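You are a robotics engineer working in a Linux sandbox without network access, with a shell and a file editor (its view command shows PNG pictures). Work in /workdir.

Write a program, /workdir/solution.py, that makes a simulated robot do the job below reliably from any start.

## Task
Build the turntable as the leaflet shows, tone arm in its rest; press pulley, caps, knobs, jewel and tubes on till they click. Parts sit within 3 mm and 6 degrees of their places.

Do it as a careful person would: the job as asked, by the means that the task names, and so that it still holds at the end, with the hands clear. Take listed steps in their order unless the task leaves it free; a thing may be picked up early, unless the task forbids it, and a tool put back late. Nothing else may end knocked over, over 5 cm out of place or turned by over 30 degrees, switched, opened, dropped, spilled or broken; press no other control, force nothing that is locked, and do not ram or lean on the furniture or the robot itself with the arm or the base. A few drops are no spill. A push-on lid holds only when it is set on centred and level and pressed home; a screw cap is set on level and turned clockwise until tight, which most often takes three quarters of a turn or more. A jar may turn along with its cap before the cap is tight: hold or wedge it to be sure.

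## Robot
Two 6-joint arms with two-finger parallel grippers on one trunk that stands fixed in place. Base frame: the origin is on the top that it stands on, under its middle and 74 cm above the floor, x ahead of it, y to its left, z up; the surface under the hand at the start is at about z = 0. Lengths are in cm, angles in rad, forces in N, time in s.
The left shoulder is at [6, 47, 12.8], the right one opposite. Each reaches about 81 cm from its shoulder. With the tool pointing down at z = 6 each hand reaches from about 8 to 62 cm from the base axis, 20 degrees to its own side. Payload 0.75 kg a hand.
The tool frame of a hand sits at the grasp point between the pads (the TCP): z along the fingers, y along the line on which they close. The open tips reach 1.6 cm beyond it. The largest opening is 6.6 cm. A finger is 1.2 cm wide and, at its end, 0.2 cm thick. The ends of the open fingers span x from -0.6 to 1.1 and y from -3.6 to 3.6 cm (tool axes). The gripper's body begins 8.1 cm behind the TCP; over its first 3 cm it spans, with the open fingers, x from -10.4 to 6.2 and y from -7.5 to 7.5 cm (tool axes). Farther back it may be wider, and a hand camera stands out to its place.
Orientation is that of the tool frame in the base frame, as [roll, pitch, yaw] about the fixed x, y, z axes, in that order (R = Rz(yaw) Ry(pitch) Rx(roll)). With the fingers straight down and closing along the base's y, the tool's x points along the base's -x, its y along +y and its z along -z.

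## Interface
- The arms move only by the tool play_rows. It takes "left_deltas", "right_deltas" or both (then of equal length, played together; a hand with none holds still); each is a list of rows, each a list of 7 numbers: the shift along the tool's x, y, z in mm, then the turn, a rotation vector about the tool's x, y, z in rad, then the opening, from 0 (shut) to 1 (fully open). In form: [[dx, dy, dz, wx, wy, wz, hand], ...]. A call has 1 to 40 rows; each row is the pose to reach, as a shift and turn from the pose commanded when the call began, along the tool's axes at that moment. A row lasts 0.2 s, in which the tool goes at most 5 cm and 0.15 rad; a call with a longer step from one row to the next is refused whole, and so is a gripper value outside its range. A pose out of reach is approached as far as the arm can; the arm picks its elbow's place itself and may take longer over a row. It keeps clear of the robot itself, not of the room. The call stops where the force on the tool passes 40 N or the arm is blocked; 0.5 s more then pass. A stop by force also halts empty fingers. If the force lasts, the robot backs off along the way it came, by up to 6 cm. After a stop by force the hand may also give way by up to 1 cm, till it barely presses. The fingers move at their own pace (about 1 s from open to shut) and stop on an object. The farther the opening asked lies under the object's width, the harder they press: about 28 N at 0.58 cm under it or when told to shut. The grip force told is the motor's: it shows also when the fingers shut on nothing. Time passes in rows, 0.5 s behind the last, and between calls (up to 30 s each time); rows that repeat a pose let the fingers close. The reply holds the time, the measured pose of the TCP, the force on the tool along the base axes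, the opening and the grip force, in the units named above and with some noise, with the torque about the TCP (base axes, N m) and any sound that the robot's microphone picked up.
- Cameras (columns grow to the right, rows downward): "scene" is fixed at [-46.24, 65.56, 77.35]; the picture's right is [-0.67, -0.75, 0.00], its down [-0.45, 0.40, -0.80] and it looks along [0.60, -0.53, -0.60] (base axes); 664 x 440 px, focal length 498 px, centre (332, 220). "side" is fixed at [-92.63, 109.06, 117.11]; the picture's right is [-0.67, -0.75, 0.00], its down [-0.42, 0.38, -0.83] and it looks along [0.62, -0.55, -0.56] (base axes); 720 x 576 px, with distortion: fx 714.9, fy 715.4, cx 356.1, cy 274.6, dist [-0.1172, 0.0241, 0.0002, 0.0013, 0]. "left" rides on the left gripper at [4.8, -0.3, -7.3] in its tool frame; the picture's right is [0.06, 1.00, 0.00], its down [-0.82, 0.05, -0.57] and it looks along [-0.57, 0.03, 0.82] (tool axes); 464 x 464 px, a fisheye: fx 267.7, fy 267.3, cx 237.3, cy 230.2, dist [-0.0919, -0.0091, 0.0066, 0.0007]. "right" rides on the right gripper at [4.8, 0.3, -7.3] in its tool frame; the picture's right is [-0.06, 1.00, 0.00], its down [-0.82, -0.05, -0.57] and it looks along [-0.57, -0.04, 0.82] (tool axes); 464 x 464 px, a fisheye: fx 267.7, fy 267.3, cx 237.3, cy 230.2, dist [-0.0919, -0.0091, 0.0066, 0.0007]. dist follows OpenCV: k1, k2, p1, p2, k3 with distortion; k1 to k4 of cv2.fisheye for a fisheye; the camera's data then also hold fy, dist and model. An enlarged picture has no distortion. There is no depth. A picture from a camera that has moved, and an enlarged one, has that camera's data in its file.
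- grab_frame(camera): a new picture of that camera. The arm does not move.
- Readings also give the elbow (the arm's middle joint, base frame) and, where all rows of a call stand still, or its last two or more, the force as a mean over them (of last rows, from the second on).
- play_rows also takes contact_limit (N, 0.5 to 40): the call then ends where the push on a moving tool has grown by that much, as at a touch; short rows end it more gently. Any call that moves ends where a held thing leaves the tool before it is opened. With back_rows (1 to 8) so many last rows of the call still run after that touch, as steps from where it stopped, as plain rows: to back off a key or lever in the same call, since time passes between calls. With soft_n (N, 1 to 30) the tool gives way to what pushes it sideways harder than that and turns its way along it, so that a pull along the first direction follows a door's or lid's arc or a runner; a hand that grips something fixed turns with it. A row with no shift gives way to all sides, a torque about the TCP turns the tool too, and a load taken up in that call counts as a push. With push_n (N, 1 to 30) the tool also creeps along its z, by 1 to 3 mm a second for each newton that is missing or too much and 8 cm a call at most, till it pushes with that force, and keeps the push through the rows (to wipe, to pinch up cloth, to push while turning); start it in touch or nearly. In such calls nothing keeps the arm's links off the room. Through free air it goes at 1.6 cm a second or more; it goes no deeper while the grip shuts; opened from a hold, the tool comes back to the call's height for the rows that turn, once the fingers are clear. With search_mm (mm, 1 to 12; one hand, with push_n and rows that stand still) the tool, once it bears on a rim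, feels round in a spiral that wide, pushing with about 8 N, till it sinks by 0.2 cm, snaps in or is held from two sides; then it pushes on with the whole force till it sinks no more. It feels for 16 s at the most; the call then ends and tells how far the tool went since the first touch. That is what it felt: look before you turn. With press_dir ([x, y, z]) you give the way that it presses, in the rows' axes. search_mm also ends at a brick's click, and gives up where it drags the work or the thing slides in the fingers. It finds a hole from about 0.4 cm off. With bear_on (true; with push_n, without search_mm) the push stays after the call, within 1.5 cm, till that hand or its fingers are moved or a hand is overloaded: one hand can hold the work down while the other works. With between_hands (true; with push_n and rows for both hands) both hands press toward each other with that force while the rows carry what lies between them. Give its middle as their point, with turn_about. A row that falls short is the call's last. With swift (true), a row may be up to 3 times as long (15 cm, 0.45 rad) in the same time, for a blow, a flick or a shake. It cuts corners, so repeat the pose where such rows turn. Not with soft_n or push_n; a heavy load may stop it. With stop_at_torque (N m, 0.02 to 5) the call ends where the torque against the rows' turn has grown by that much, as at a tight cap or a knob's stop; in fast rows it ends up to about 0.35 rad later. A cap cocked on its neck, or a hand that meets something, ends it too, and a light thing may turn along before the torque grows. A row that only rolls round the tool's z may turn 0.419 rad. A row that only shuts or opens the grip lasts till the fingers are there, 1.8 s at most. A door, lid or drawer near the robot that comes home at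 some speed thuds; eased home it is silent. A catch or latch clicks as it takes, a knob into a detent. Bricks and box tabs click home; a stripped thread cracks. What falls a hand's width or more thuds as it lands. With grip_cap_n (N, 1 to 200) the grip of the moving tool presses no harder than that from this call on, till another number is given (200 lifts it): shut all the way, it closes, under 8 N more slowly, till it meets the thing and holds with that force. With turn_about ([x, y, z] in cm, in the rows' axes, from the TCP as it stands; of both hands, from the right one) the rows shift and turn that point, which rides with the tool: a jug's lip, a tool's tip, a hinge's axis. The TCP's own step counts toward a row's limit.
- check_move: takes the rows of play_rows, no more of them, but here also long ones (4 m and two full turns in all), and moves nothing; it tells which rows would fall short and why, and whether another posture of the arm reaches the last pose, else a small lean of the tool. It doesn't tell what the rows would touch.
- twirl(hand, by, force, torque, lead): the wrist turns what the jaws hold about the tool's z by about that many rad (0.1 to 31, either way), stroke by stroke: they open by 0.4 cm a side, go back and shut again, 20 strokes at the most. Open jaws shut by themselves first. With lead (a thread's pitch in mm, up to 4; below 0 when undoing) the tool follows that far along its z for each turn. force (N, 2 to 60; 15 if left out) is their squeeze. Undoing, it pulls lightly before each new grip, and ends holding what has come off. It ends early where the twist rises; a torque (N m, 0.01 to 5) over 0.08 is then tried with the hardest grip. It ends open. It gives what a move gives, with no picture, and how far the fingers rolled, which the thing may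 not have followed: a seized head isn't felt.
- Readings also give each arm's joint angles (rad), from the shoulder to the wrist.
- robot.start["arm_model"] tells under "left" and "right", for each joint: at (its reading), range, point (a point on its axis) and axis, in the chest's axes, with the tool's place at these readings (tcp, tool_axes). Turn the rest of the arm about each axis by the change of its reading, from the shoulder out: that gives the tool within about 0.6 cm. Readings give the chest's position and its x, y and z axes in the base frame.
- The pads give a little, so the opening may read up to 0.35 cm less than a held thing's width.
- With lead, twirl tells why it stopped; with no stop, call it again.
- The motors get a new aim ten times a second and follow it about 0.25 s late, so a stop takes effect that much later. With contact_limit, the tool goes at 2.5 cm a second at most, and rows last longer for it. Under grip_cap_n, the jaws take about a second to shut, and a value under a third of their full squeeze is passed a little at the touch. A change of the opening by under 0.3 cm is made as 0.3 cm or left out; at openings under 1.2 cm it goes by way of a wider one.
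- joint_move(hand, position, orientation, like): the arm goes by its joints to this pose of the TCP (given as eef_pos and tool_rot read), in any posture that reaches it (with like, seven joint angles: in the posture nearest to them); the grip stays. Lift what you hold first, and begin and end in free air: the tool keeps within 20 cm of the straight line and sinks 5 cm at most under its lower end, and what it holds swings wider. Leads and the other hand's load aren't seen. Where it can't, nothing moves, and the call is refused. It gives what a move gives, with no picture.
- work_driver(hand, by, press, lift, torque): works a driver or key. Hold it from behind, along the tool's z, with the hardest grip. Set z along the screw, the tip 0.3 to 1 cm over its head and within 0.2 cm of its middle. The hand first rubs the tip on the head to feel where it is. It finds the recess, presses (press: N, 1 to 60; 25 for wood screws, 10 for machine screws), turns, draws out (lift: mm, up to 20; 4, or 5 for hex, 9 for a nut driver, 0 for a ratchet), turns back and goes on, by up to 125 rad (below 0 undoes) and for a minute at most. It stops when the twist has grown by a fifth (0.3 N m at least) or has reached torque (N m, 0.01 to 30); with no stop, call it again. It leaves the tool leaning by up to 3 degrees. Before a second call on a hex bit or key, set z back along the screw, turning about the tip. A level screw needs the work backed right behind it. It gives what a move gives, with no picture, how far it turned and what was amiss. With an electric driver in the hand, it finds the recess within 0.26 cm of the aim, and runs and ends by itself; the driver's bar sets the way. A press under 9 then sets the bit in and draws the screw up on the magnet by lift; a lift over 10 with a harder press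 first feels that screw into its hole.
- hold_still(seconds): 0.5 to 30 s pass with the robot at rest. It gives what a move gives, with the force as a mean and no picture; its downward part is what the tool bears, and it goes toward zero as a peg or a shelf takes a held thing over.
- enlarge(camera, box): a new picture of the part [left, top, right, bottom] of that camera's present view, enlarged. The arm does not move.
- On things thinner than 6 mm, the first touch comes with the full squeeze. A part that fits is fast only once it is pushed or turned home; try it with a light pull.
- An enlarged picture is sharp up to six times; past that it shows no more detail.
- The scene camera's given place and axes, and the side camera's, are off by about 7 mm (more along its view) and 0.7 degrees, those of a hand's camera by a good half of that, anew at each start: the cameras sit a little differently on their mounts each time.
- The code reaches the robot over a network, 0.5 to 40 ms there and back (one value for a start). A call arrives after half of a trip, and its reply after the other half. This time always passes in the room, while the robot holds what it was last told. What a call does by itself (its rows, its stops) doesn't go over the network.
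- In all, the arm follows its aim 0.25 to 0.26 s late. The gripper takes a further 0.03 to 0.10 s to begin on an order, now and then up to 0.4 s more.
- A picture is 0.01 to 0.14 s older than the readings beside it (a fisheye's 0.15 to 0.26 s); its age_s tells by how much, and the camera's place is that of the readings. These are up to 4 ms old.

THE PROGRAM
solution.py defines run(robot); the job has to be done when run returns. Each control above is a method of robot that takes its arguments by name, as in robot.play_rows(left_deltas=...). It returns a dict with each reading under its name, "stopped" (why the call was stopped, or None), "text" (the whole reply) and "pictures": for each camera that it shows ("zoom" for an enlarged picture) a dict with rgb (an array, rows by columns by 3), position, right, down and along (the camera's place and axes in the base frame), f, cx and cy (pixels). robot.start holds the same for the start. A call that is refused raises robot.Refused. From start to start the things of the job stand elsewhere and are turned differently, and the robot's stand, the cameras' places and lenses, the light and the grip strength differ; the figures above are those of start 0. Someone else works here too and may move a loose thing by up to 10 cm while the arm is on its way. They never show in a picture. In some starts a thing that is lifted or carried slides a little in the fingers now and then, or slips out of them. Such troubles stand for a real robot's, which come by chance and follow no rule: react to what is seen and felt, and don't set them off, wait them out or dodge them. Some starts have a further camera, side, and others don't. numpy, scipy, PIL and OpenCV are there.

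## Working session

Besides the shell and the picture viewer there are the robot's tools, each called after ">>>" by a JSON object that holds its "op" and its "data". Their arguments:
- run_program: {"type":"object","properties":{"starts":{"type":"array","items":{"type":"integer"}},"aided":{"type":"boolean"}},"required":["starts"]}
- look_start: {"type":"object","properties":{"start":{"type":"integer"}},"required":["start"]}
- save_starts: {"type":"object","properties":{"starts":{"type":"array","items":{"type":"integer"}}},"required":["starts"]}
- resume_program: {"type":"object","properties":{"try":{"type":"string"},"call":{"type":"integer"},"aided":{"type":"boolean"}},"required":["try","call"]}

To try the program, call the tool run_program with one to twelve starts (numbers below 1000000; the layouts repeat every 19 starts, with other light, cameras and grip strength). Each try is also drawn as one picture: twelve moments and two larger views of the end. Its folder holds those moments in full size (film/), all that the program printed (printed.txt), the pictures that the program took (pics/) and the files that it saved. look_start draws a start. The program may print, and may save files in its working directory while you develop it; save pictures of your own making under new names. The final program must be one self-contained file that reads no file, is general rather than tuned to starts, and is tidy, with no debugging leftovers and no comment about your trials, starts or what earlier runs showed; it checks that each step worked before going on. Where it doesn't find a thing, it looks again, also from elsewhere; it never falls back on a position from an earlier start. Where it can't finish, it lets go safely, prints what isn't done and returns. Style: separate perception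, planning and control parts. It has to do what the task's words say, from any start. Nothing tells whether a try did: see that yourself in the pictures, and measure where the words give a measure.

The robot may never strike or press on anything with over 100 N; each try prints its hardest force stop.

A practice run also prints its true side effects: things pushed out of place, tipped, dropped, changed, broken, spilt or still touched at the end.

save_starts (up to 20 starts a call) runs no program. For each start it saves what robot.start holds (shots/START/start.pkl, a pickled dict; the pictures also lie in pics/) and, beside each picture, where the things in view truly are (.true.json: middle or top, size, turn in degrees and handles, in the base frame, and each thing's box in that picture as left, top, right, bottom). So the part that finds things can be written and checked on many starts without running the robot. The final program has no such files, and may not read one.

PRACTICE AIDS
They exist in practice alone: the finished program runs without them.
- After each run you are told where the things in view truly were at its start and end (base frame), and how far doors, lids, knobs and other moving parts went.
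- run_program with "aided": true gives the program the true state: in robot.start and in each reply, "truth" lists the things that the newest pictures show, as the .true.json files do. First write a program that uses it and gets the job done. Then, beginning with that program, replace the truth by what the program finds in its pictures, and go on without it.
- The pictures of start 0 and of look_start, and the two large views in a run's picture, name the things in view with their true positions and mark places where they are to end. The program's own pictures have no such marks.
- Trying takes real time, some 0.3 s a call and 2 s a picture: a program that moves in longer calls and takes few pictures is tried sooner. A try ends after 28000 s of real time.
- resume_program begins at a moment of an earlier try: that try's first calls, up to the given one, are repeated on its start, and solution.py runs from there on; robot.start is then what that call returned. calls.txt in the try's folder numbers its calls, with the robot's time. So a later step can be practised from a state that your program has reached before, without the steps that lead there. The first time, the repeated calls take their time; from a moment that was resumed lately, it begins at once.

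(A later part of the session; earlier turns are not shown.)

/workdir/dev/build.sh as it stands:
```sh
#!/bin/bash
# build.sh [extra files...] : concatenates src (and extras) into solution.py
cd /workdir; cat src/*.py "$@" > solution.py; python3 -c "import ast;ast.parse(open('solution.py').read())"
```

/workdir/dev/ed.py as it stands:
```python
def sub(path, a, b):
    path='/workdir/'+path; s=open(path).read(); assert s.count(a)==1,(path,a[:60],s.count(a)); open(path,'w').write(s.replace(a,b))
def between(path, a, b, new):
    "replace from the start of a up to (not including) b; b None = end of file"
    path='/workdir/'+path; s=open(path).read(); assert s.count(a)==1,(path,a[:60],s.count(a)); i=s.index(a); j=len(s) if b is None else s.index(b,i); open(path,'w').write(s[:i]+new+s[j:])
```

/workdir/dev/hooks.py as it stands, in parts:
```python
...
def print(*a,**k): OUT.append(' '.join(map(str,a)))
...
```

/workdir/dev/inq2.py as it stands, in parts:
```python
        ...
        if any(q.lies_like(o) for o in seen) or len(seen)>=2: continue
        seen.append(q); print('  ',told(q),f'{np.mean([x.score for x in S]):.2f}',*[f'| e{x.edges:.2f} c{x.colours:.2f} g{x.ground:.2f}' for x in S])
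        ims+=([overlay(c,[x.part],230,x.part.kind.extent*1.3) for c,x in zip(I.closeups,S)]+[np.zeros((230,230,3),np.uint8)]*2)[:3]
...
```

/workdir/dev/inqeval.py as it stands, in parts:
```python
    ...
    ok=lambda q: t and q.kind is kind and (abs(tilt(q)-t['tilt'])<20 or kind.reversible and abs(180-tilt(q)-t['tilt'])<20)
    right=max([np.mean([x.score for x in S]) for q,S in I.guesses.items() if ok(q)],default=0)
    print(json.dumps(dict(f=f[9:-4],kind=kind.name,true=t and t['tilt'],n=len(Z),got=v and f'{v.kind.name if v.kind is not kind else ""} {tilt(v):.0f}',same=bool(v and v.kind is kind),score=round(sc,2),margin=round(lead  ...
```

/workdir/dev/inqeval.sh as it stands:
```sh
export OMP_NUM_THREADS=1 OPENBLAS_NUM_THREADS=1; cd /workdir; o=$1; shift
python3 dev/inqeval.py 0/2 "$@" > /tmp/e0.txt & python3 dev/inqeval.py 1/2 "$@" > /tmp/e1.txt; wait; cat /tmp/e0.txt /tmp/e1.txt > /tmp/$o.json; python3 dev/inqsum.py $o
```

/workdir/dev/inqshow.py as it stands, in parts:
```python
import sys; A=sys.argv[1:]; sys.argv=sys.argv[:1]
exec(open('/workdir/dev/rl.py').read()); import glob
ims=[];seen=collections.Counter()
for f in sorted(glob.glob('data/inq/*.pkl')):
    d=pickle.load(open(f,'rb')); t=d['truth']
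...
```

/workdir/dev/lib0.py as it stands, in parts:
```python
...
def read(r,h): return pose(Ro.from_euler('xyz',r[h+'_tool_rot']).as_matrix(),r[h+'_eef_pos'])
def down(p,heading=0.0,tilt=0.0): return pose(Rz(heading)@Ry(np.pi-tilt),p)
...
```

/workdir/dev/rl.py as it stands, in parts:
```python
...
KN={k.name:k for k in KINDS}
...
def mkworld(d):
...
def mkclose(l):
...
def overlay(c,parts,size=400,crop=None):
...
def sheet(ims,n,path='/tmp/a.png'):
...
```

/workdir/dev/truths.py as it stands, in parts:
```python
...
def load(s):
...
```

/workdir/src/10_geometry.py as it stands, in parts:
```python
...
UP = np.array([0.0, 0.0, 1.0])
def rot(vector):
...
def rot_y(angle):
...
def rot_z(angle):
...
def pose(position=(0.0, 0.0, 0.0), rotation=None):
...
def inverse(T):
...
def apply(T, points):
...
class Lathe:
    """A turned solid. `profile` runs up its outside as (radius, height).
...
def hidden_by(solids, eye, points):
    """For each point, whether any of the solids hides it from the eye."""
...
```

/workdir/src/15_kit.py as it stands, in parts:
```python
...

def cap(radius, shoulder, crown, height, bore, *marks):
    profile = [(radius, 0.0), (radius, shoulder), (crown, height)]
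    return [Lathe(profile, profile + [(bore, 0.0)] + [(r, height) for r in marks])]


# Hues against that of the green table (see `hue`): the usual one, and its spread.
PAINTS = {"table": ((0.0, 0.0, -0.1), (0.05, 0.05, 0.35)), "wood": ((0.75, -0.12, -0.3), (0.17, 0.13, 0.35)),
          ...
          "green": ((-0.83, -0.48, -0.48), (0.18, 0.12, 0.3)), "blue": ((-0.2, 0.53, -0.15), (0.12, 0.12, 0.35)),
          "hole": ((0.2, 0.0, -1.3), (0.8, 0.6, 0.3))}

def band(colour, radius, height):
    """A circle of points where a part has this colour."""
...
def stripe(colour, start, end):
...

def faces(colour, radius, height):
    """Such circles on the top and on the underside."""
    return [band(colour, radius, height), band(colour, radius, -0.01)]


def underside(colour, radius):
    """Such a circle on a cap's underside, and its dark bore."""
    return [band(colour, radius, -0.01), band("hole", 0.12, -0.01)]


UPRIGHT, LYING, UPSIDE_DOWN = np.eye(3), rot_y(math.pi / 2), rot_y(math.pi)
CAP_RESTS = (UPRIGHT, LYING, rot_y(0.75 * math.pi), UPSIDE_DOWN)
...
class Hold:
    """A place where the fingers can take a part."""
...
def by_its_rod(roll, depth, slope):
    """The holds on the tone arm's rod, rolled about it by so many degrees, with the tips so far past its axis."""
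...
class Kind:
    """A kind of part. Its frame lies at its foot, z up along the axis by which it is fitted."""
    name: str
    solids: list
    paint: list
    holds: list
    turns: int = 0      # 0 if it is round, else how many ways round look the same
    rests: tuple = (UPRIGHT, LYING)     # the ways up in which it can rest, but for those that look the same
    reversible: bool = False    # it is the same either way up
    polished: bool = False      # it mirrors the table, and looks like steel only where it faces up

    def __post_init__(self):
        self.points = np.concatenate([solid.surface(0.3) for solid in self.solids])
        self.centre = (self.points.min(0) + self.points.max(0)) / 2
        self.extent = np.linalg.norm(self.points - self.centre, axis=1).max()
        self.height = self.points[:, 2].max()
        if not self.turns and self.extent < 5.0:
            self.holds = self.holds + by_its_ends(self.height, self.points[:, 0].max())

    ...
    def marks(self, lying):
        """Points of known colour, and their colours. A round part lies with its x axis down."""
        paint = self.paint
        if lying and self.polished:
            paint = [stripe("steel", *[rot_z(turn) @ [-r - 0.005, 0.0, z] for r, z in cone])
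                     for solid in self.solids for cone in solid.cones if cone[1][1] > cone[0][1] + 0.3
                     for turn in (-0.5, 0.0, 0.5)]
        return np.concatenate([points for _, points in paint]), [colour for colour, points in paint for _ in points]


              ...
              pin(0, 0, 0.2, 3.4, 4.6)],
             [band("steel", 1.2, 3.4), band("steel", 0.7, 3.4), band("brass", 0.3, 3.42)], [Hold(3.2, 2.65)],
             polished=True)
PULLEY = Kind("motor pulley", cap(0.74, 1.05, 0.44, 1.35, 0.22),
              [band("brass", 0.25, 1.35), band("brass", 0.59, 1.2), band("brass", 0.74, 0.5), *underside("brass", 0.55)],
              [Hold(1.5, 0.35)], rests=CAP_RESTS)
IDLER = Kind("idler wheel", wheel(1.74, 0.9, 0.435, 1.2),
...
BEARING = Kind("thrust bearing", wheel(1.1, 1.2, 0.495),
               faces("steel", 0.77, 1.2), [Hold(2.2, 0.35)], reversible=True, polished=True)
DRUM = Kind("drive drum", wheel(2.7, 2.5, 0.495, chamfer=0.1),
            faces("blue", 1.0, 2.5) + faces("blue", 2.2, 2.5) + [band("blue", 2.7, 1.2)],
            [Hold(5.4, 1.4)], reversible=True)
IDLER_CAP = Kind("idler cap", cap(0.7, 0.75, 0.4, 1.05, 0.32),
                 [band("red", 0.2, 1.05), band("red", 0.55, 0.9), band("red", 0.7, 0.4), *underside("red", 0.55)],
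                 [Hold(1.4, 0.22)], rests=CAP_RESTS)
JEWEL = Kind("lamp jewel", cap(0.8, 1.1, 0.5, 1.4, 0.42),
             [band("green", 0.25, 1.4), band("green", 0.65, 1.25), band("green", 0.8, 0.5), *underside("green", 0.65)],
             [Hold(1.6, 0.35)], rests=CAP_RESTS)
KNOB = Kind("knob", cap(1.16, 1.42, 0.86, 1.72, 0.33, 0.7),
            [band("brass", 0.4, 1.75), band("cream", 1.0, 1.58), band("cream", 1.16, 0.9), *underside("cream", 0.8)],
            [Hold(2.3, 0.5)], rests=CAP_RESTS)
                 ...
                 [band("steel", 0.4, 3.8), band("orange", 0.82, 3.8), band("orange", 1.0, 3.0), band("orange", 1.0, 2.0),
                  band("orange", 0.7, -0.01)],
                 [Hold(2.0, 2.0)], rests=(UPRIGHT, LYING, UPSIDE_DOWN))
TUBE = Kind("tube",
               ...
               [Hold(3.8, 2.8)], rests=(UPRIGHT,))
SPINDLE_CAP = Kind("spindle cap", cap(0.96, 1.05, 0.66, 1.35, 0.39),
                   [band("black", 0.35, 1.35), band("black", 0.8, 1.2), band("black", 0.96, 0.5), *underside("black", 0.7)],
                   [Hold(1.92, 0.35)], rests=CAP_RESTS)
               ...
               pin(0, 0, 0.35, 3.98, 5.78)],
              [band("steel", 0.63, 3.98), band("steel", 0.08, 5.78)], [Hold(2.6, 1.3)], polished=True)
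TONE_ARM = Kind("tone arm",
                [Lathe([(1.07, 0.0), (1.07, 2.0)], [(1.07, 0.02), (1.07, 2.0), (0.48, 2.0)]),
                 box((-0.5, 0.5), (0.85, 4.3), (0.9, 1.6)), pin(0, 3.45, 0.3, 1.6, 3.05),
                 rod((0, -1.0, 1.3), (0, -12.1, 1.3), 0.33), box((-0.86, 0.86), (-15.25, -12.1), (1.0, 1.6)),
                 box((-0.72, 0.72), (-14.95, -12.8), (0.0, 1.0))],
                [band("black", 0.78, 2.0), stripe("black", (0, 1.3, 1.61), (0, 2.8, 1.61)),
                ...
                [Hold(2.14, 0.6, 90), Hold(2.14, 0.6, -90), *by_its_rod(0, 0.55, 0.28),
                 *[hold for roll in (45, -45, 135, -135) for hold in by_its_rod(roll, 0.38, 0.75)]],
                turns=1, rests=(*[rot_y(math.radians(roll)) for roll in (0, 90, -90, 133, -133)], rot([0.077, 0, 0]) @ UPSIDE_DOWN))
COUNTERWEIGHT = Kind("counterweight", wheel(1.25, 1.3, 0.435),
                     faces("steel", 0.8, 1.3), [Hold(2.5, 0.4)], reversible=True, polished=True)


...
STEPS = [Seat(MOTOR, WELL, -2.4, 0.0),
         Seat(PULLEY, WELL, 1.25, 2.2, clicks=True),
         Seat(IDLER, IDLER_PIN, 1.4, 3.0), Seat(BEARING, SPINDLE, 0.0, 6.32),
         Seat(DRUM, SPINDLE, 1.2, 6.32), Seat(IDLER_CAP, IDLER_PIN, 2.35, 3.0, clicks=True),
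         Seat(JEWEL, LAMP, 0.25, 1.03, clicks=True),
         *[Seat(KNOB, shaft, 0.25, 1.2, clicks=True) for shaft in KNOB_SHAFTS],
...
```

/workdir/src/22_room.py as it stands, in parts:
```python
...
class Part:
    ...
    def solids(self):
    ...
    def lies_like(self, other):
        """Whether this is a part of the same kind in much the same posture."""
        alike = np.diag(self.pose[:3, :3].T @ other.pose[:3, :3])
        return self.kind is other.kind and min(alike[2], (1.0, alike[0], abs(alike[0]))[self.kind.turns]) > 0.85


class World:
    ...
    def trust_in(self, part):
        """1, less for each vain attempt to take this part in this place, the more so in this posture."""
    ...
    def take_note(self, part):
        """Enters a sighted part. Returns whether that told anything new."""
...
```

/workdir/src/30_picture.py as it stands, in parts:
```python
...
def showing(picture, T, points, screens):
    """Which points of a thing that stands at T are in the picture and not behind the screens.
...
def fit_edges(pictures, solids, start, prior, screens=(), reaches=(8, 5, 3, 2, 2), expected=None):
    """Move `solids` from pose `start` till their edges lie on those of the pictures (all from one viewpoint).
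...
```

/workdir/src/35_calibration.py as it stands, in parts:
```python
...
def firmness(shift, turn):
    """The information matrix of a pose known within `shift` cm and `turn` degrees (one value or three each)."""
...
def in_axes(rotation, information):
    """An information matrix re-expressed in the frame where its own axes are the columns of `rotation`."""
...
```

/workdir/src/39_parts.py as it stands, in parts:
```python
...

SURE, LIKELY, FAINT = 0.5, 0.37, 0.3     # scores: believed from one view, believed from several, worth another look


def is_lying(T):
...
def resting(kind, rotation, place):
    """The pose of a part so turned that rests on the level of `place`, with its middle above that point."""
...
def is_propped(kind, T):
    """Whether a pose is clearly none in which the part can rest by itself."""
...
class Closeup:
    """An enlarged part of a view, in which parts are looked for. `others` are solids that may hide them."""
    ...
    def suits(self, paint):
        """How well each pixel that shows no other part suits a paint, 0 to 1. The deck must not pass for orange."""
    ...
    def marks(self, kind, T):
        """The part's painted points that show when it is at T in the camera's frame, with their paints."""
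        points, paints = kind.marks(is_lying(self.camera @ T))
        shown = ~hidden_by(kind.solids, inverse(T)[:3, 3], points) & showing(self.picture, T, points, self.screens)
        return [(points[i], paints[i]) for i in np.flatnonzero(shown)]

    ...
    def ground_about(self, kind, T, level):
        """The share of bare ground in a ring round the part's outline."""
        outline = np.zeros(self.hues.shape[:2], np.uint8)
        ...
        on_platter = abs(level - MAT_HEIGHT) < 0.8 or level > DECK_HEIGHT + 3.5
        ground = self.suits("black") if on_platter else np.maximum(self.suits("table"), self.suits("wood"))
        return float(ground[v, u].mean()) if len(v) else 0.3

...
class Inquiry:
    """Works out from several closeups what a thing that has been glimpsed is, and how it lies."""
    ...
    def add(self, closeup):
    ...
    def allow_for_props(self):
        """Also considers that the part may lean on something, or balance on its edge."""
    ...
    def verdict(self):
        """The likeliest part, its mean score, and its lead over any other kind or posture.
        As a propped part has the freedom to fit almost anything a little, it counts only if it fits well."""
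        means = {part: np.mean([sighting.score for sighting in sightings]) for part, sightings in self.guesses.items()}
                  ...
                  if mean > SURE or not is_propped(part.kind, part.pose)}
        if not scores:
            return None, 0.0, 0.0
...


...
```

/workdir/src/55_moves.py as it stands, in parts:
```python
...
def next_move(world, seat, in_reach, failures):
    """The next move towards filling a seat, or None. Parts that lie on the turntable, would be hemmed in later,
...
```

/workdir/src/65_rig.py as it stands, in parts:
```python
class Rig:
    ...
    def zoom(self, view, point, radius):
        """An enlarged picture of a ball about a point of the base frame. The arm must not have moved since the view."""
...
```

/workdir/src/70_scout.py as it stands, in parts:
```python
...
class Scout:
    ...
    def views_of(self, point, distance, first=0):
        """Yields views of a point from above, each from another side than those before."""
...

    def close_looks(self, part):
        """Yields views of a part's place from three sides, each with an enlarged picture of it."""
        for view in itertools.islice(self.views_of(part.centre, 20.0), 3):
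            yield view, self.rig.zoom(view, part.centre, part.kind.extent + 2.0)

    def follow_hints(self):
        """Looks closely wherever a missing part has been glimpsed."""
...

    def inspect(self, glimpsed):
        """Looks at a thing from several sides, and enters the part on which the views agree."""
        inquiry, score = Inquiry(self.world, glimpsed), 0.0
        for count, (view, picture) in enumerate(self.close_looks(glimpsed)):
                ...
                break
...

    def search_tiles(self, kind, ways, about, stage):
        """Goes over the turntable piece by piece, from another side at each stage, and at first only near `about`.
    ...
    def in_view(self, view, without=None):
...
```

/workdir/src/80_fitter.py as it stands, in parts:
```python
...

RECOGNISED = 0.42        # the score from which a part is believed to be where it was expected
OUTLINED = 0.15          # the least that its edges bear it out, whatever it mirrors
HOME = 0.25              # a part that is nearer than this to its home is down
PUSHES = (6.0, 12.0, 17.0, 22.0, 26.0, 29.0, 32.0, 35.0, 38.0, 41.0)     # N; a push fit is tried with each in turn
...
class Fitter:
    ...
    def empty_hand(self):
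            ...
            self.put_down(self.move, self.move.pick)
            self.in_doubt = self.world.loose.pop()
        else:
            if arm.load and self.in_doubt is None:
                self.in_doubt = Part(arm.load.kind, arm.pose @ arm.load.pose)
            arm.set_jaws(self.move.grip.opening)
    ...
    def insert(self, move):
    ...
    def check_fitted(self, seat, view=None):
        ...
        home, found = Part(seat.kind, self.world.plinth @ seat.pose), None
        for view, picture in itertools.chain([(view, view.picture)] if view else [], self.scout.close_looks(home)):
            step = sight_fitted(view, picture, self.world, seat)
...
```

View /tmp/a.png

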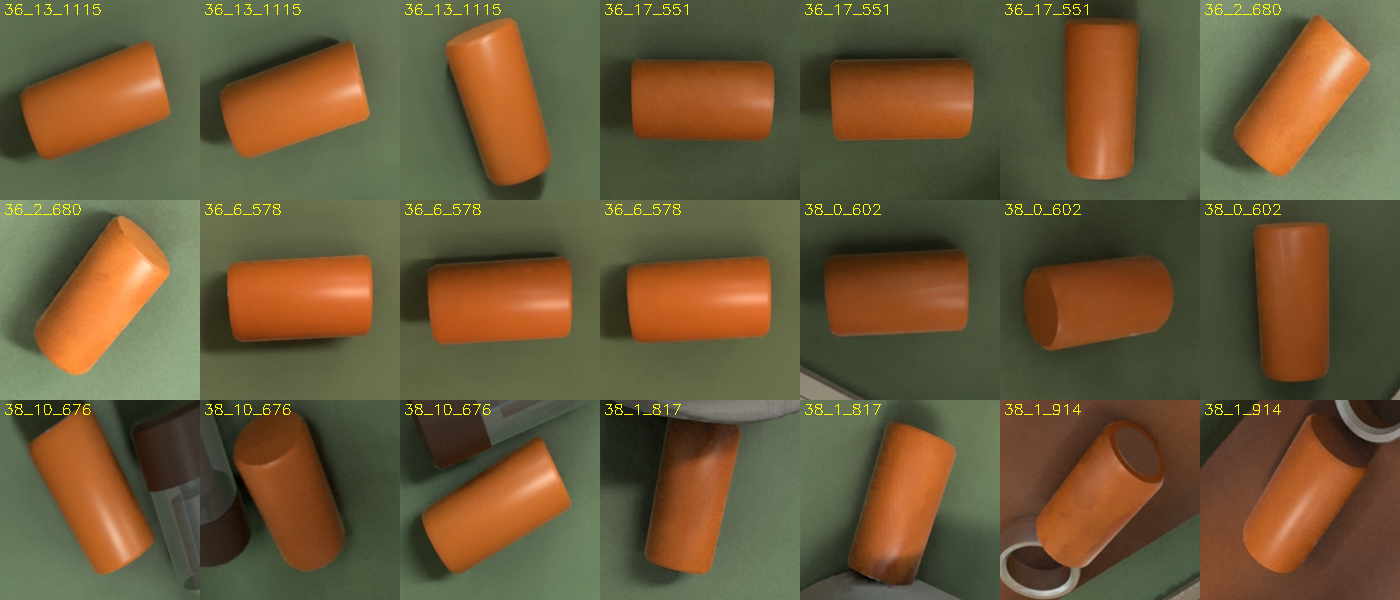

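```bash
cd /workdir; python3 - <<'EOF'
import sys; sys.path.insert(0,'dev')
from ed import *
K='src/15_kit.py'
between(K,'def cap(radius','# Hues against','''def cap(radius, shoulder, crown, height, bore, *marks):
    profile = [(radius - 0.06, 0.0), (radius, 0.06), (radius, shoulder), (crown, height)]
    return [Lathe(profile, profile + [(bore + 0.12, 0.0)] + [(r, height) for r in marks])]


''')
sub(K,'''          "hole": ((0.2, 0.0, -1.3), (0.8, 0.6, 0.3))}''','''          "hole": ((0.2, 0.0, -1.3), (0.8, 0.6, 0.3)), "dull": ((0.15, 0.0, -0.6), (0.15, 0.15, 0.5))}''')
sub(K,'''def faces(colour''','''def gleam(colour, radius, foot, top):
    """Stripes along the upper side of a cylinder that lies with its x axis down."""
    return [stripe(colour, *[rot_z(turn) @ [-radius - 0.005, 0.0, z] for z in (foot, top)]) for turn in (-0.5, 0.0, 0.5)]


def faces(colour''')
sub(K,'''    polished: bool = False      # it mirrors the table, and looks like steel only where it faces up
''','''    lying_paint: list = None    # if other: metal mirrors the table, and has its own colour only where it faces up
    polished: bool = False      # its outline is faint when it lies
''')
between(K,'''        """Points of known colour, and their colours.''','''        return np.concatenate([points for _, points in paint])''','''        """Points of known colour, and their colours."""
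        paint = lying and self.lying_paint or self.paint
''')
sub(K,'''[Hold(3.2, 2.65)],
             polished=True)''','''[Hold(3.2, 2.65)],
             lying_paint=gleam("steel", 1.6, 0.1, 3.3) + gleam("steel", 0.2, 3.4, 4.38), polished=True)''')
sub(K,'''              [Hold(1.5, 0.35)], rests=CAP_RESTS)''','''              [Hold(1.5, 0.35)], rests=CAP_RESTS, lying_paint=[*gleam("brass", 0.74, 0.06, 1.05), band("hole", 0.12, -0.01)])''')
sub(K,'''[Hold(2.2, 0.35)], reversible=True, polished=True)''','''[Hold(2.2, 0.35)], reversible=True,
               lying_paint=gleam("steel", 1.1, 0.06, 1.14), polished=True)''')
sub(K,'''[Hold(2.5, 0.4)], reversible=True, polished=True)''','''[Hold(2.5, 0.4)], reversible=True,
                     lying_paint=gleam("steel", 1.25, 0.06, 1.24), polished=True)''')
sub(K,'''[Hold(2.6, 1.3)], polished=True)''','''[Hold(2.6, 1.3)], polished=True,
              lying_paint=gleam("steel", 1.3, 0.0, 2.4) + gleam("steel", 0.9, 3.0, 3.98) + gleam("steel", 0.35, 3.98, 5.56))''')
sub(K,'''                  band("orange", 0.7, -0.01)],
                 [Hold(2.0, 2.0)], rests=(UPRIGHT, LYING, UPSIDE_DOWN))''','''                  band("orange", 0.5, -0.01)],
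                 [Hold(2.0, 2.0)], rests=(UPRIGHT, LYING, UPSIDE_DOWN),
                 lying_paint=[band("orange", 1.0, 1.0), band("orange", 1.0, 2.8),
                              *[band(colour, r, z) for r in (0.25, 0.45) for colour, z in (("orange", -0.01), ("dull", 3.8))]])''')
sub(K,'''                 *[hold for roll in (45, -45, 135, -135) for hold in by_its_rod(roll, 0.38, 0.75)]],
                turns=1, rests=(*[rot_y(math.radians(roll)) for roll in (0, 90, -90, 133, -133)], rot([0.077, 0, 0]) @ UPSIDE_DOWN))''',
'''                 *[hold for roll in (45, -45, 90, -90, 135, -135) for hold in by_its_rod(roll, 0.38, 0.75)]], turns=1,
                rests=(*[rot_y(math.radians(roll)) for roll in (0, 90, -90, 133, -133)], rot([0.077, 0, 0]) @ UPSIDE_DOWN),
                lying_paint=[stripe(colour, (side * x, *start), (side * x, *end)) for side in (1, -1) for colour, x, start, end in (
                    ("steel", 0.34, (-4.0, 1.3), (-9.0, 1.3)), ("steel", 0.31, (3.45, 1.7), (3.45, 2.8)),
                    ("black", 0.51, (1.3, 1.25), (4.1, 1.25)), ("black", 1.08, (0.0, 0.2), (0.0, 1.8)),
                    ("black", 0.87, (-12.4, 1.3), (-15.0, 1.3)),
                    ("red", 0.73, (-13.0, 0.3), (-14.8, 0.3)), ("red", 0.73, (-13.0, 0.6), (-14.8, 0.6)))])''')
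sub('src/22_room.py','''        return self.kind is other.kind and min(alike[2], (1.0, alike[0], abs(alike[0]))[self.kind.turns]) > 0.85''',
'''        axis = abs(alike[2]) if self.kind.reversible else alike[2]
        return self.kind is other.kind and min(axis, (1.0, alike[0], abs(alike[0]))[self.kind.turns]) > 0.85''')
P='src/39_parts.py'
sub(P,'''        """The share of bare ground in a ring round the part's outline."""''','''        """The share of bare ground in a ring round the part's outline. The black platter counts for half."""''')
sub(P,'''ground = self.suits("black") if on_platter''','''ground = self.suits("black") / 2 if on_platter''')
between(P,'''        As a propped part has the freedom''','''        if not scores:''','''        As a propped part has the freedom to fit almost anything a little, it has to fit better."""
        scores = {part: np.mean([sighting.score for sighting in sightings]) * self.world.trust_in(part)
                  - 0.1 * is_propped(part.kind, part.pose) for part, sightings in self.guesses.items()}
''')
S='src/70_scout.py'
between(S,'    def close_looks','    def follow_hints','''    def close_looks(self, part):
        """Yields views of a part's place from up to five sides, each with an enlarged picture of it."""
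        for view in self.views_of(part.centre, 19.0 + 0.7 * part.kind.extent):
            yield view, self.rig.zoom(view, part.centre, part.kind.extent + 2.0)

''')
between(S,'        inquiry, score = Inquiry','    def search_tiles','''        inquiry, part, score = Inquiry(self.world, glimpsed), None, 0.0
        for count, (view, picture) in enumerate(self.close_looks(glimpsed), 1):
            inquiry.add(Closeup(view, picture, self.in_view(view)))
            part, score, lead = inquiry.verdict()
            if count == 3 and score < SURE:
                inquiry.allow_for_props()
                part, score, lead = inquiry.verdict()
            too_low, enough = ((FAINT, 1.0), (0.0, SURE), (LIKELY, RECOGNISED))[min(count, 3) - 1]
            if score < too_low or (score > enough and lead > 0.05):
                break
        if score > LIKELY:
            self.world.take_note(part)

''')
sub(P,'''SURE, LIKELY, FAINT = 0.5, 0.37, 0.3     # scores: believed from one view, believed from several, worth another look
''','''# The scores from which a sighting is ...
SURE = 0.5            # believed from one view
RECOGNISED = 0.42     # believed where the part was expected
LIKELY = 0.37         # believed if several views agree
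FAINT = 0.3           # worth another look
''')
F='src/80_fitter.py'
sub(F,'''RECOGNISED = 0.42        # the score from which a part is believed to be where it was expected
OUTLINED = 0.15          # the least that its edges bear it out, whatever it mirrors
''','''OUTLINED = 0.15          # the least that a part's edges bear it out, whatever it mirrors
''')
sub(F,'''        for view, picture in itertools.chain([(view, view.picture)] if view else [], self.scout.close_looks(home)):''',
'''        looks = itertools.chain([(view, view.picture)] if view else [], itertools.islice(self.scout.close_looks(home), 3))
        for view, picture in looks:''')
sub(F,'''            self.in_doubt = self.world.loose.pop()
''','''            self.in_doubt = self.world.loose.pop()
            self.in_doubt.confirmed = self.move.part.confirmed
''')
sub(F,'''                self.in_doubt = Part(arm.load.kind''','''                self.in_doubt = Part(arm.load.kind''')
s=open('dev/inqeval.py').read().replace("right=max([np.mean([x.score for x in S]) for","right=max([np.mean([x.score for x in S])-0.1*is_propped(q.kind,q.pose) for"); open('dev/inqeval.py','w').write(s)
EOF
dev/build.sh dev/hooks.py; time bash dev/inqeval.sh v1 true=1 noprop=1 kinds=capacitor,idler_cap,knob,lamp_jewel,motor_pulley,spindle_cap,tone_arm
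```

```text
capacitor 180 margins 11 | least score 0.7
capacitor 90 margins 0 2 4 5 6 6 6 7 8 9 9 | least score 0.57 36_6_578-> 90
idler cap 0 margins 20 20 21 21 | least score 0.68
idler cap 180 margins 7 8 | least score 0.53
idler cap 90 margins 0 4 5 17 | least score 0.44 38_1_555-> 90
knob 0 margins 17 20 21 23 25 28 | least score 0.72
knob 180 margins 10 12 13 15 | least score 0.54
knob 90 margins 3 7 11 11 11 15 | least score 0.47
lamp jewel 0 margins 18 18 19 20 20 21 21 | least score 0.66
lamp jewel 90 margins 7 13 13 | least score 0.41
motor pulley 0 margins 15 15 17 17 18 21 21 22 22 22 | least score 0.61
motor pulley 90 margins 6 7 8 8 | least score 0.55
spindle cap 0 margins 13 14 14 18 18 | least score 0.54
spindle cap 180 margins 7 7 12 | least score 0.56
spindle cap 90 margins 5 13 | least score 0.4
tone arm 0 margins 12 14 17 18 20 | least score 0.61
tone arm 90 margins 6 7 9 9 9 9 10 10 11 11 13 13 13 13 | least score 0.55
real	4m19.968s
user	7m51.027s
sys	0m1.448s
```

```bash
cd /workdir; python3 - <<'EOF'
import sys; sys.path.insert(0,'dev')
from ed import *
K='src/15_kit.py'
between(K,'def cap(radius','# Hues against','''def cap(radius, shoulder, crown, height, bore, *marks):
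    profile = [(radius - 0.02, 0.0), (radius, 0.04), (radius, shoulder), (crown, height)]
    return [Lathe(profile, profile[1:] + [(bore + 0.12, 0.0)] + [(r, height) for r in marks])]


''')
EOF
dev/build.sh dev/hooks.py; time bash dev/inqeval.sh v2 true=1 noprop=1 kinds=idler_cap,knob,lamp_jewel,motor_pulley,spindle_cap;  python3 - <<'EOF'
import sys; sys.path.insert(0,'dev')
from ed import *
K='src/15_kit.py'
between(K,'def cap(radius','# Hues against','''def cap(radius, shoulder, crown, height, bore, *marks):
    profile = [(radius - 0.02, 0.0), (radius, shoulder), (crown, height)]
    return [Lathe(profile, profile + [(bore + 0.12, 0.0)] + [(r, height) for r in marks])]


''')
EOF
dev/build.sh dev/hooks.py; time bash dev/inqeval.sh v3 true=1 noprop=1 kinds=idler_cap,knob,lamp_jewel,motor_pulley,spindle_cap
```

```text
idler cap 0 margins 14 15 16 16 | least score 0.69
idler cap 180 margins 3 9 | least score 0.54
idler cap 90 margins 1 3 10 19 | least score 0.46
knob 0 margins 10 12 13 14 16 18 | least score 0.73
knob 180 margins 13 14 16 16 | least score 0.56
knob 90 margins 2 8 8 10 13 16 | least score 0.51
lamp jewel 0 margins 11 13 13 14 14 15 17 | least score 0.65
lamp jewel 90 margins 4 11 13 | least score 0.42
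motor pulley 0 margins 10 10 11 12 13 13 14 14 15 15 | least score 0.63
motor pulley 90 margins 3 3 4 5 | least score 0.57
spindle cap 0 margins 6 8 12 13 15 | least score 0.53
spindle cap 180 margins 2 2 12 | least score 0.52
spindle cap 90 margins 4 12 | least score 0.4
idler cap 0 margins 17 18 19 20 | least score 0.69
idler cap 180 margins 6 7 | least score 0.49
idler cap 90 margins 2 8 12 18 | least score 0.5
knob 0 margins 12 14 16 17 18 20 | least score 0.73
knob 180 margins 16 17 17 19 | least score 0.56
knob 90 margins 7 7 10 12 15 16 | least score 0.53
lamp jewel 0 margins 13 14 15 16 16 16 17 | least score 0.65
lamp jewel 90 margins 9 12 13 | least score 0.41
motor pulley 0 margins 16 19 20 21 22 23 25 25 26 26 | least score 0.62
motor pulley 90 margins 3 4 5 5 | least score 0.55
spindle cap 0 margins 8 11 12 15 15 | least score 0.54
spindle cap 180 margins 2 2 7 | least score 0.52
spindle cap 90 margins 4 14 | least score 0.42
real	2m24.546s
user	4m12.954s
sys	0m1.124s

real	2m22.204s
user	4m16.677s
sys	0m1.117s
```

```bash
cd /workdir; python3 - <<'EOF'
import sys; sys.path.insert(0,'dev')
from ed import *
K='src/15_kit.py'
between(K,'def cap(radius','# Hues against','''def cap(radius, shoulder, crown, height, bore, *marks):
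    profile = [(radius - 0.06, 0.0), (radius, 0.06), (radius, shoulder), (crown, height)]
    return [Lathe(profile, profile + [(bore, 0.0), (bore + 0.12, 0.0)] + [(r, height) for r in marks])]


''')
EOF
dev/build.sh dev/hooks.py; time bash dev/inqeval.sh v4 true=1 noprop=1 kinds=idler_cap,knob,lamp_jewel,motor_pulley,spindle_cap; grep -h -E '"idler cap|spindle cap' /tmp/v4.json | grep -v '"true": 0' | cut -c1-150; python3 dev/inq2.py 38:1:555 38:10:919 | cut -c1-150
```

```text
idler cap 0 margins 23 24 24 24 | least score 0.68
idler cap 180 margins 6 7 | least score 0.52
idler cap 90 margins 1 2 6 17 | least score 0.45
knob 0 margins 19 22 23 25 27 30 | least score 0.72
knob 180 margins 11 14 15 17 | least score 0.56
knob 90 margins 3 5 11 11 12 14 | least score 0.47
lamp jewel 0 margins 21 21 22 23 23 24 24 | least score 0.66
lamp jewel 90 margins 6 12 15 | least score 0.41
motor pulley 0 margins 17 17 18 19 20 23 23 24 24 24 | least score 0.61
motor pulley 90 margins 6 7 8 9 | least score 0.54
spindle cap 0 margins 16 17 17 20 20 | least score 0.54
spindle cap 180 margins 5 6 11 | least score 0.54
spindle cap 90 margins 5 13 | least score 0.39
{"f": "38_0_955", "kind": "spindle cap", "true": 85, "n": 3, "got": " 90", "same": true, "score": 0.39, "margin": 0.05}
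{"f": "38_10_1001", "kind": "spindle cap", "true": 180, "n": 3, "got": " 180", "same": true, "score": 0.55, "margin": 0.06}
{"f": "38_10_392", "kind": "idler cap", "true": 180, "n": 2, "got": " 180", "same": true, "score": 0.52, "margin": 0.07}
{"f": "38_1_555", "kind": "idler cap", "true": 85, "n": 2, "got": " 90", "same": true, "score": 0.48, "margin": 0.01}
{"f": "38_8_315", "kind": "idler cap", "true": 85, "n": 3, "got": " 90", "same": true, "score": 0.45, "margin": 0.06}
{"f": "36_6_287", "kind": "idler cap", "true": 90, "n": 2, "got": " 90", "same": true, "score": 0.47, "margin": 0.02}
{"f": "38_0_1046", "kind": "spindle cap", "true": 88, "n": 3, "got": " 90", "same": true, "score": 0.46, "margin": 0.13}
{"f": "38_10_362", "kind": "idler cap", "true": 180, "n": 2, "got": " 180", "same": true, "score": 0.58, "margin": 0.06}
{"f": "38_10_919", "kind": "spindle cap", "true": 180, "n": 3, "got": " 180", "same": true, "score": 0.54, "margin": 0.05}
{"f": "38_3_321", "kind": "idler cap", "true": 90, "n": 2, "got": " 90", "same": true, "score": 0.56, "margin": 0.17}
{"f": "38_7_769", "kind": "spindle cap", "true": 180, "n": 3, "got": " 180", "same": true, "score": 0.64, "margin": 0.11}
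38:1:555
   idler cap t90 h110 [23.4, -2.9, 0.8] 0.48 | e0.19 c0.62 g0.78 | e0.44 c0.75 g0.95
   idler cap t90 h-70 [23.5, -3.1, 0.8] 0.47 | e0.27 c0.36 g0.78 | e0.38 c0.77 g0.95
38:10:919
   spindle cap t0 h-52 [17.6, 0.9, 0.6] 0.49 | e0.36 c0.70 g0.81 | e0.32 c0.66 g0.93 | e0.36 c0.59 g0.67
   thrust bearing t0 h-169 [17.7, 0.8, 0.6] 0.28 | e0.19 c0.42 g0.90 | e0.18 c0.15 g0.98 | e0.18 c0.25 g0.74
real	2m30.784s
user	4m33.826s
sys	0m1.185s
```

View /tmp/a.png

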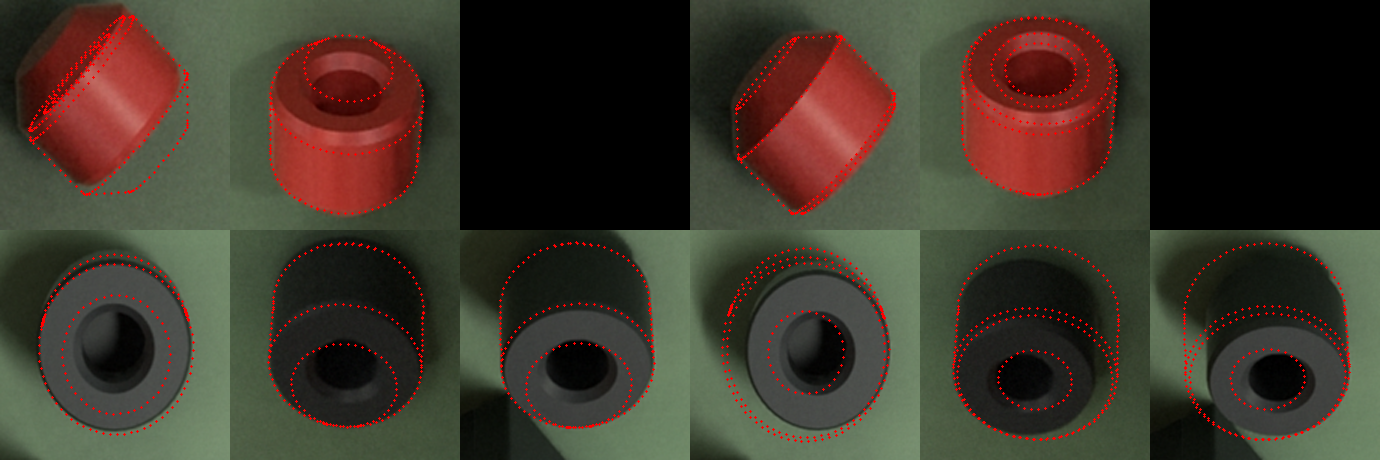

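```bash
cd /workdir; cat > dev/capfit.py <<'EOF'
import sys; A=sys.argv[1:]; sys.argv=sys.argv[:1]
exec(open('/workdir/dev/rl.py').read()); import glob; cv2.setNumThreads(1)
tilt=lambda p: np.degrees(np.arccos(p.pose[2,2].clip(-1,1)))
for name in A:
    kind=KN[name.replace('_',' ')]; cases=[]; ups=0
    for f in sorted(glob.glob('data/inq/*.pkl')):
        d=pickle.load(open(f,'rb')); Z,t=d['Z'],d['truth']
        if d['kind']!=kind.name or not t or t['centre'][2]>4: continue
        ups+=t['tilt']<10
        if t['tilt']<10 and ups>2: continue
        size=t['size']; I=Inquiry(mkworld(Z[0]['world']),Part(kind,resting(kind,UPRIGHT,Z[0]['point']*[1,1,0])))
        for l in Z: I.add(mkclose(l)[0])
        q,S=max([(q,S) for q,S in I.guesses.items() if q.kind is kind and abs(tilt(q)-t['tilt'])<20],key=lambda e:sum(x.edges for x in e[1]))
        cases+=[(c,inverse(c.camera)@x.part.pose) for c,x in zip(I.closeups,S)]
    pr=kind.solids[0].profile; x=np.array([pr[2,0],pr[2,1],pr[3,0],pr[3,1],0.06,kind.solids[0].rings[5][0]])
    def total(x):
        r,s,c,h,f,b=x; prof=[(r-f,0),(r,max(f,0.001)),(r,s),(c,h)]; so=[Lathe(prof,prof+[(b,0)])]
        return np.mean([fit_edges([c.picture],so,T,in_axes(inverse(c.camera)[:3,:3],firmness((0.6,0.6,0.15),(4,4,8.0))),c.screens,(8,5,3,2)).support for c,T in cases])
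    best=total(x); print(kind.name,size,len(cases),x.round(2),round(best,3))
    for step in (0.06,0.03,0.03,0.015):
        for i in (3,0,1,2,4,5):
            for sg in (1,-1):
                while (v:=total(y:=x+sg*step*np.eye(6)[i]))>best: best,x=v,y
    print('  ->',x.round(3),round(best,3),flush=True)
EOF
export OMP_NUM_THREADS=1 OPENBLAS_NUM_THREADS=1; time (python3 dev/capfit.py idler_cap lamp_jewel motor_pulley > /tmp/o1.txt 2>&1 & python3 dev/capfit.py spindle_cap knob > /tmp/o2.txt 2>&1; wait); cat /tmp/o1.txt /tmp/o2.txt
```

```text
idler cap [1.4, 1.4, 1.1] 17 [0.7  0.75 0.4  1.05 0.06 0.44] 0.468
  -> [0.7   0.81  0.4   1.125 0.105 0.425] 0.527
lamp jewel [1.6, 1.6, 1.4] 10 [0.8  1.1  0.5  1.4  0.06 0.54] 0.505
  -> [0.8   1.1   0.5   1.4   0.045 0.54 ] 0.507
motor pulley [1.5, 1.5, 1.4] 16 [0.74 1.05 0.44 1.35 0.06 0.34] 0.49
  -> [ 0.74   1.05   0.44   1.35  -0.015  0.34 ] 0.525
spindle cap [1.9, 1.9, 1.4] 19 [0.96 1.05 0.66 1.35 0.06 0.51] 0.468
  -> [0.96  1.05  0.66  1.365 0.    0.51 ] 0.513
knob [2.3, 2.3, 1.8] 25 [1.16 1.42 0.86 1.72 0.06 0.45] 0.45
  -> [ 1.16  1.48  0.86  1.78 -0.03  0.45] 0.666
real	2m0.938s
user	3m41.385s
sys	0m1.759s
```

```bash
cd /workdir; python3 - <<'EOF'
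import sys; sys.path.insert(0,'dev')
from ed import *
K='src/15_kit.py'
between(K,'def cap(radius','# Hues against','''def cap(radius, height, bore, *marks, chamfer=0.08):
    profile = [(radius - chamfer, 0.0), (radius, chamfer), (radius, height - 0.3), (radius - 0.3, height)]
    return [Lathe(profile, profile + [(bore, 0.0), (bore + 0.12, 0.0)] + [(r, height) for r in marks])]


''')
sub(K,'cap(0.74, 1.05, 0.44, 1.35, 0.22)','cap(0.74, 1.35, 0.22)')
sub(K,'cap(0.7, 0.75, 0.4, 1.05, 0.32)','cap(0.7, 1.12, 0.31)')
sub(K,'band("red", 0.2, 1.05), band("red", 0.55, 0.9)','band("red", 0.2, 1.12), band("red", 0.55, 0.97)')
sub(K,'cap(0.8, 1.1, 0.5, 1.4, 0.42)','cap(0.8, 1.4, 0.42)')
sub(K,'cap(1.16, 1.42, 0.86, 1.72, 0.33, 0.7)','cap(1.16, 1.78, 0.33, 0.7, chamfer=0.0)')
sub(K,'band("brass", 0.4, 1.75), band("cream", 1.0, 1.58)','band("brass", 0.4, 1.78), band("cream", 1.0, 1.64)')
sub(K,'cap(0.96, 1.05, 0.66, 1.35, 0.39)','cap(0.96, 1.36, 0.39)')
sub(K,'band("black", 0.35, 1.35), band("black", 0.8, 1.2)','band("black", 0.35, 1.36), band("black", 0.8, 1.22)')
P='src/39_parts.py'
between(P,'''        """The part's painted points that show when''','''        return [(points[i], paints[i])''','''        """The part's painted points that show, and not just edge on, when it is at T in the camera's frame;
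        with their paints."""
        points, paints = kind.marks(is_lying(self.camera @ T))
        shown = showing(self.picture, T, points, self.screens)
        for aside in ((1, 0, 0), (-0.5, 0.87, 0), (-0.5, -0.87, 0)):
            shown &= ~hidden_by(kind.solids, apply(inverse(T), 0.25 * T[2, 3] * np.array(aside)), points)
''')
EOF
dev/build.sh dev/hooks.py; time bash dev/inqeval.sh v5 true=1 noprop=1 kinds=capacitor,idler_cap,knob,lamp_jewel,motor_pulley,spindle_cap,arm_rest
```

```text
arm rest 0 margins 17 17 19 20 20 24 | least score 0.58
arm rest 90 margins 4 7 11 11 12 15 15 18 | least score 0.42
capacitor 180 margins 11 | least score 0.7
capacitor 90 margins 0 1 2 3 3 4 5 5 6 8 10 | least score 0.57 36_6_578-> 90
idler cap 0 margins 24 25 26 27 | least score 0.69
idler cap 180 margins 4 5 | least score 0.49
idler cap 90 margins 5 13 16 23 | least score 0.51
knob 0 margins 7 9 10 10 16 21 | least score 0.73
knob 180 margins 5 5 7 9 | least score 0.53
knob 90 margins 2 6 11 12 14 15 | least score 0.55
lamp jewel 0 margins 22 23 23 23 25 25 26 | least score 0.68
lamp jewel 90 margins 9 13 16 | least score 0.43
motor pulley 0 margins 18 19 20 20 23 24 24 25 25 25 | least score 0.62
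motor pulley 90 margins 6 6 7 8 | least score 0.53
spindle cap 0 margins 18 18 19 21 23 | least score 0.54
spindle cap 180 margins 1 2 7 | least score 0.52
spindle cap 90 margins 5 11 | least score 0.41
real	3m32.429s
user	6m36.970s
sys	0m1.349s
```

```bash
cd /workdir; cat > dev/ringscan.py <<'EOF'
import sys; A=sys.argv[1:]; sys.argv=sys.argv[:1]
exec(open('/workdir/dev/rl.py').read()); import glob; cv2.setNumThreads(1)
tilt=lambda p: np.degrees(np.arccos(p.pose[2,2].clip(-1,1))); ims=[]
for name in A:
    kind=KN[name.replace('_',' ')]; k=0
    for f in sorted(glob.glob('data/inq/*.pkl')):
        d=pickle.load(open(f,'rb')); Z,t=d['Z'],d['truth']
        if d['kind']!=kind.name or not t or t['tilt']<170 or k>1: continue
        k+=1; I=Inquiry(mkworld(Z[0]['world']),Part(kind,resting(kind,UPRIGHT,Z[0]['point']*[1,1,0]+UP*4.6*(t['centre'][2]>4))))
        for l in Z: I.add(mkclose(l)[0])
        for right in (True,False):
            q,S=max([(q,S) for q,S in I.guesses.items() if (tilt(q)>170)==right],key=lambda e:sum(x.score for x in e[1]))
            print(f[9:-4],q.kind.name,round(tilt(q)),*[f'| e{x.edges:.2f} c{x.colours:.2f}' for x in S])
            ims+=[overlay(c,[x.part],175,x.part.kind.extent*1.1) for c,x in zip(I.closeups,S)][:2]
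sheet(ims,8)
EOF
python3 dev/ringscan.py idler_cap knob spindle_cap
```

```text
38_10_362 idler cap 180 | e0.45 c0.76 | e0.37 c0.74
38_10_362 idler cap 0 | e0.44 c0.57 | e0.35 c0.67
38_10_392 idler cap 180 | e0.45 c0.23 | e0.40 c0.72
38_10_392 idler cap 0 | e0.47 c0.10 | e0.49 c0.57
36_17_461 knob 180 | e0.44 c0.94 | e0.42 c0.97
36_17_461 knob 0 | e0.40 c0.75 | e0.36 c0.69
36_17_495 knob 180 | e0.39 c0.91 | e0.39 c0.99
36_17_495 knob 0 | e0.36 c0.74 | e0.36 c0.71
38_10_1001 spindle cap 180 | e0.51 c0.70 | e0.35 c0.65 | e0.38 c0.45
38_10_1001 spindle cap 0 | e0.35 c0.81 | e0.33 c0.68 | e0.37 c0.64
38_10_919 spindle cap 180 | e0.51 c0.70 | e0.34 c0.63 | e0.37 c0.44
38_10_919 spindle cap 0 | e0.35 c0.80 | e0.33 c0.70 | e0.37 c0.63
```

View /tmp/a.png

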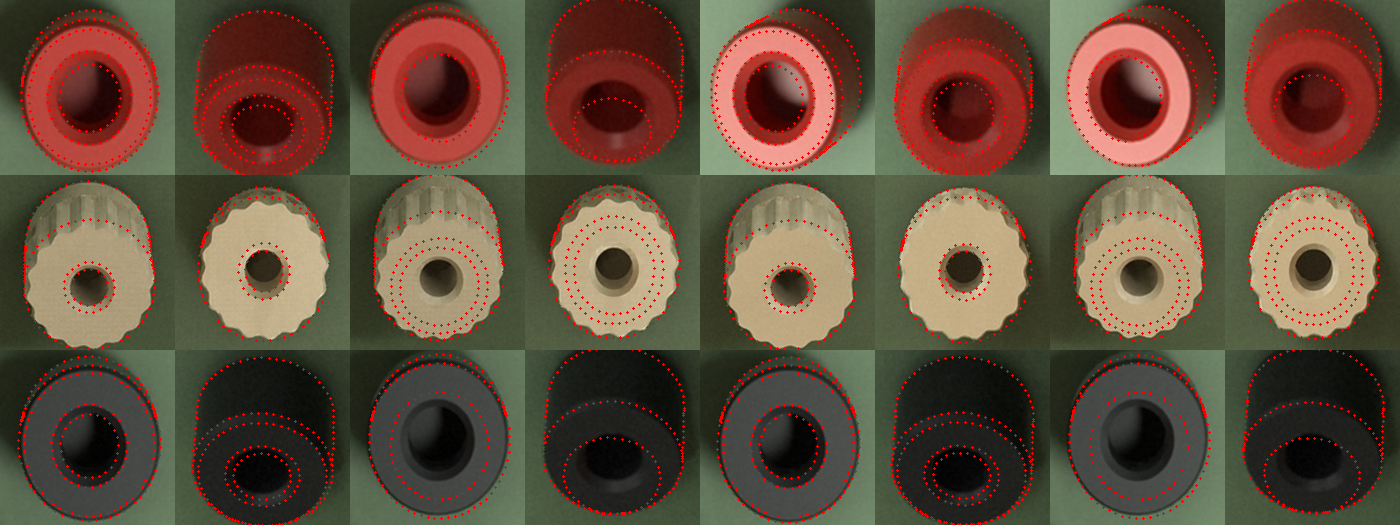

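```bash
cd /workdir; python3 - <<'EOF'
import sys; sys.path.insert(0,'dev')
from ed import *
K='src/15_kit.py'
between(K,'def cap(radius','# Hues against','''def cap(radius, height, bore, *marks, chamfer=0.06):
    profile = [(radius - chamfer, 0.0), (radius, chamfer), (radius, height - 0.3), (radius - 0.3, height)][not chamfer:]
    return [Lathe(profile, profile + [(bore, 0.0), (bore + 0.12, 0.0)] + [(r, height) for r in marks])]


''')
sub(K,'''    return [band(colour, radius, -0.01), band("hole", 0.12, -0.01)]''','''    return [band(colour, radius, -0.01), band("hole", 0.15, -0.01)]''')
sub(K,'''"hole": ((0.2, 0.0, -1.3), (0.8, 0.6, 0.3))''','''"hole": ((0.2, 0.0, -1.5), (0.9, 0.7, 0.42))''')
EOF
dev/build.sh dev/hooks.py; time bash dev/inqeval.sh v6 true=1 noprop=1 kinds=idler_cap,knob,lamp_jewel,motor_pulley,spindle_cap
cat > /tmp/t.py <<'EOF'
exec(open('/workdir/dev/planall.py').read())
exec(open('/workdir/dev/rl.py').read().split('\n',1)[1])
for r,s,n in ((38,7,905),(38,3,1194)):
    d=pickle.load(open(f'data/inq/{r}_{s}_{n}.pkl','rb')); Z=d['Z']; W=mkworld(Z[0]['world']); I=Inquiry(W,Part(TONE_ARM,resting(TONE_ARM,UPRIGHT,Z[0]['point']*[1,1,0])))
    for l in Z: I.add(mkclose(l)[0])
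    p=I.verdict()[0]; W.loose.append(p); t=time.time()
    for q in W.loose: q.can_wait=True
    for k in range(4):
        m=next_move(W,STEPS[18],approx_reach,collections.Counter()); print(r,s,p.pose[2,:3].round(1),m and (m.grip.side,m.grip.tilt,m.cost,m.place[:3,3].round()),time.time()-t)
        if not m or m.seat: break
        W.loose.remove(m.part); p=Part(m.part.kind,m.place@inverse(m.pick)@m.part.pose,can_wait=True); W.loose.append(p)
EOF
python3 /tmp/t.py
```

```text
idler cap 0 margins 22 23 24 24 | least score 0.69
idler cap 180 margins 10 11 | least score 0.56
idler cap 90 margins 5 7 16 22 | least score 0.5
knob 0 margins 15 15 17 17 21 24 | least score 0.74
knob 180 margins 13 16 17 17 | least score 0.56
knob 90 margins 3 9 11 11 12 14 | least score 0.56
lamp jewel 0 margins 21 21 22 23 23 24 25 | least score 0.68
lamp jewel 90 margins 9 12 16 | least score 0.42
motor pulley 0 margins 16 17 19 19 21 23 23 24 24 24 | least score 0.62
motor pulley 90 margins 7 7 8 9 | least score 0.55
spindle cap 0 margins 16 18 19 19 20 | least score 0.54
spindle cap 180 margins 8 9 15 | least score 0.59
spindle cap 90 margins 5 11 | least score 0.41
38 7 [-1.  0.  0.] ('right', -20, np.float64(8.315952786212573), array([ 29., -25.,   2.])) 2.969893455505371
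38 7 [-0. -0.  1.] ('right', 20, np.float64(1.6954069975725883), array([37.,  2., 11.])) 3.0164215564727783
38 3 [-1.  0.  0.] ('left', 0, np.float64(8.725040020748242), array([ 9., 17.,  2.])) 3.0881309509277344
38 3 [-1.  0.  0.] ('left', 0, np.float64(6.942808948833041), array([44., 45.,  2.])) 6.167216777801514
38 3 [-0. -0.  1.] ('left', 0, np.float64(1.104169689641625), array([36.,  7., 11.])) 6.205450773239136
real	2m28.036s
user	4m27.603s
sys	0m1.113s
```

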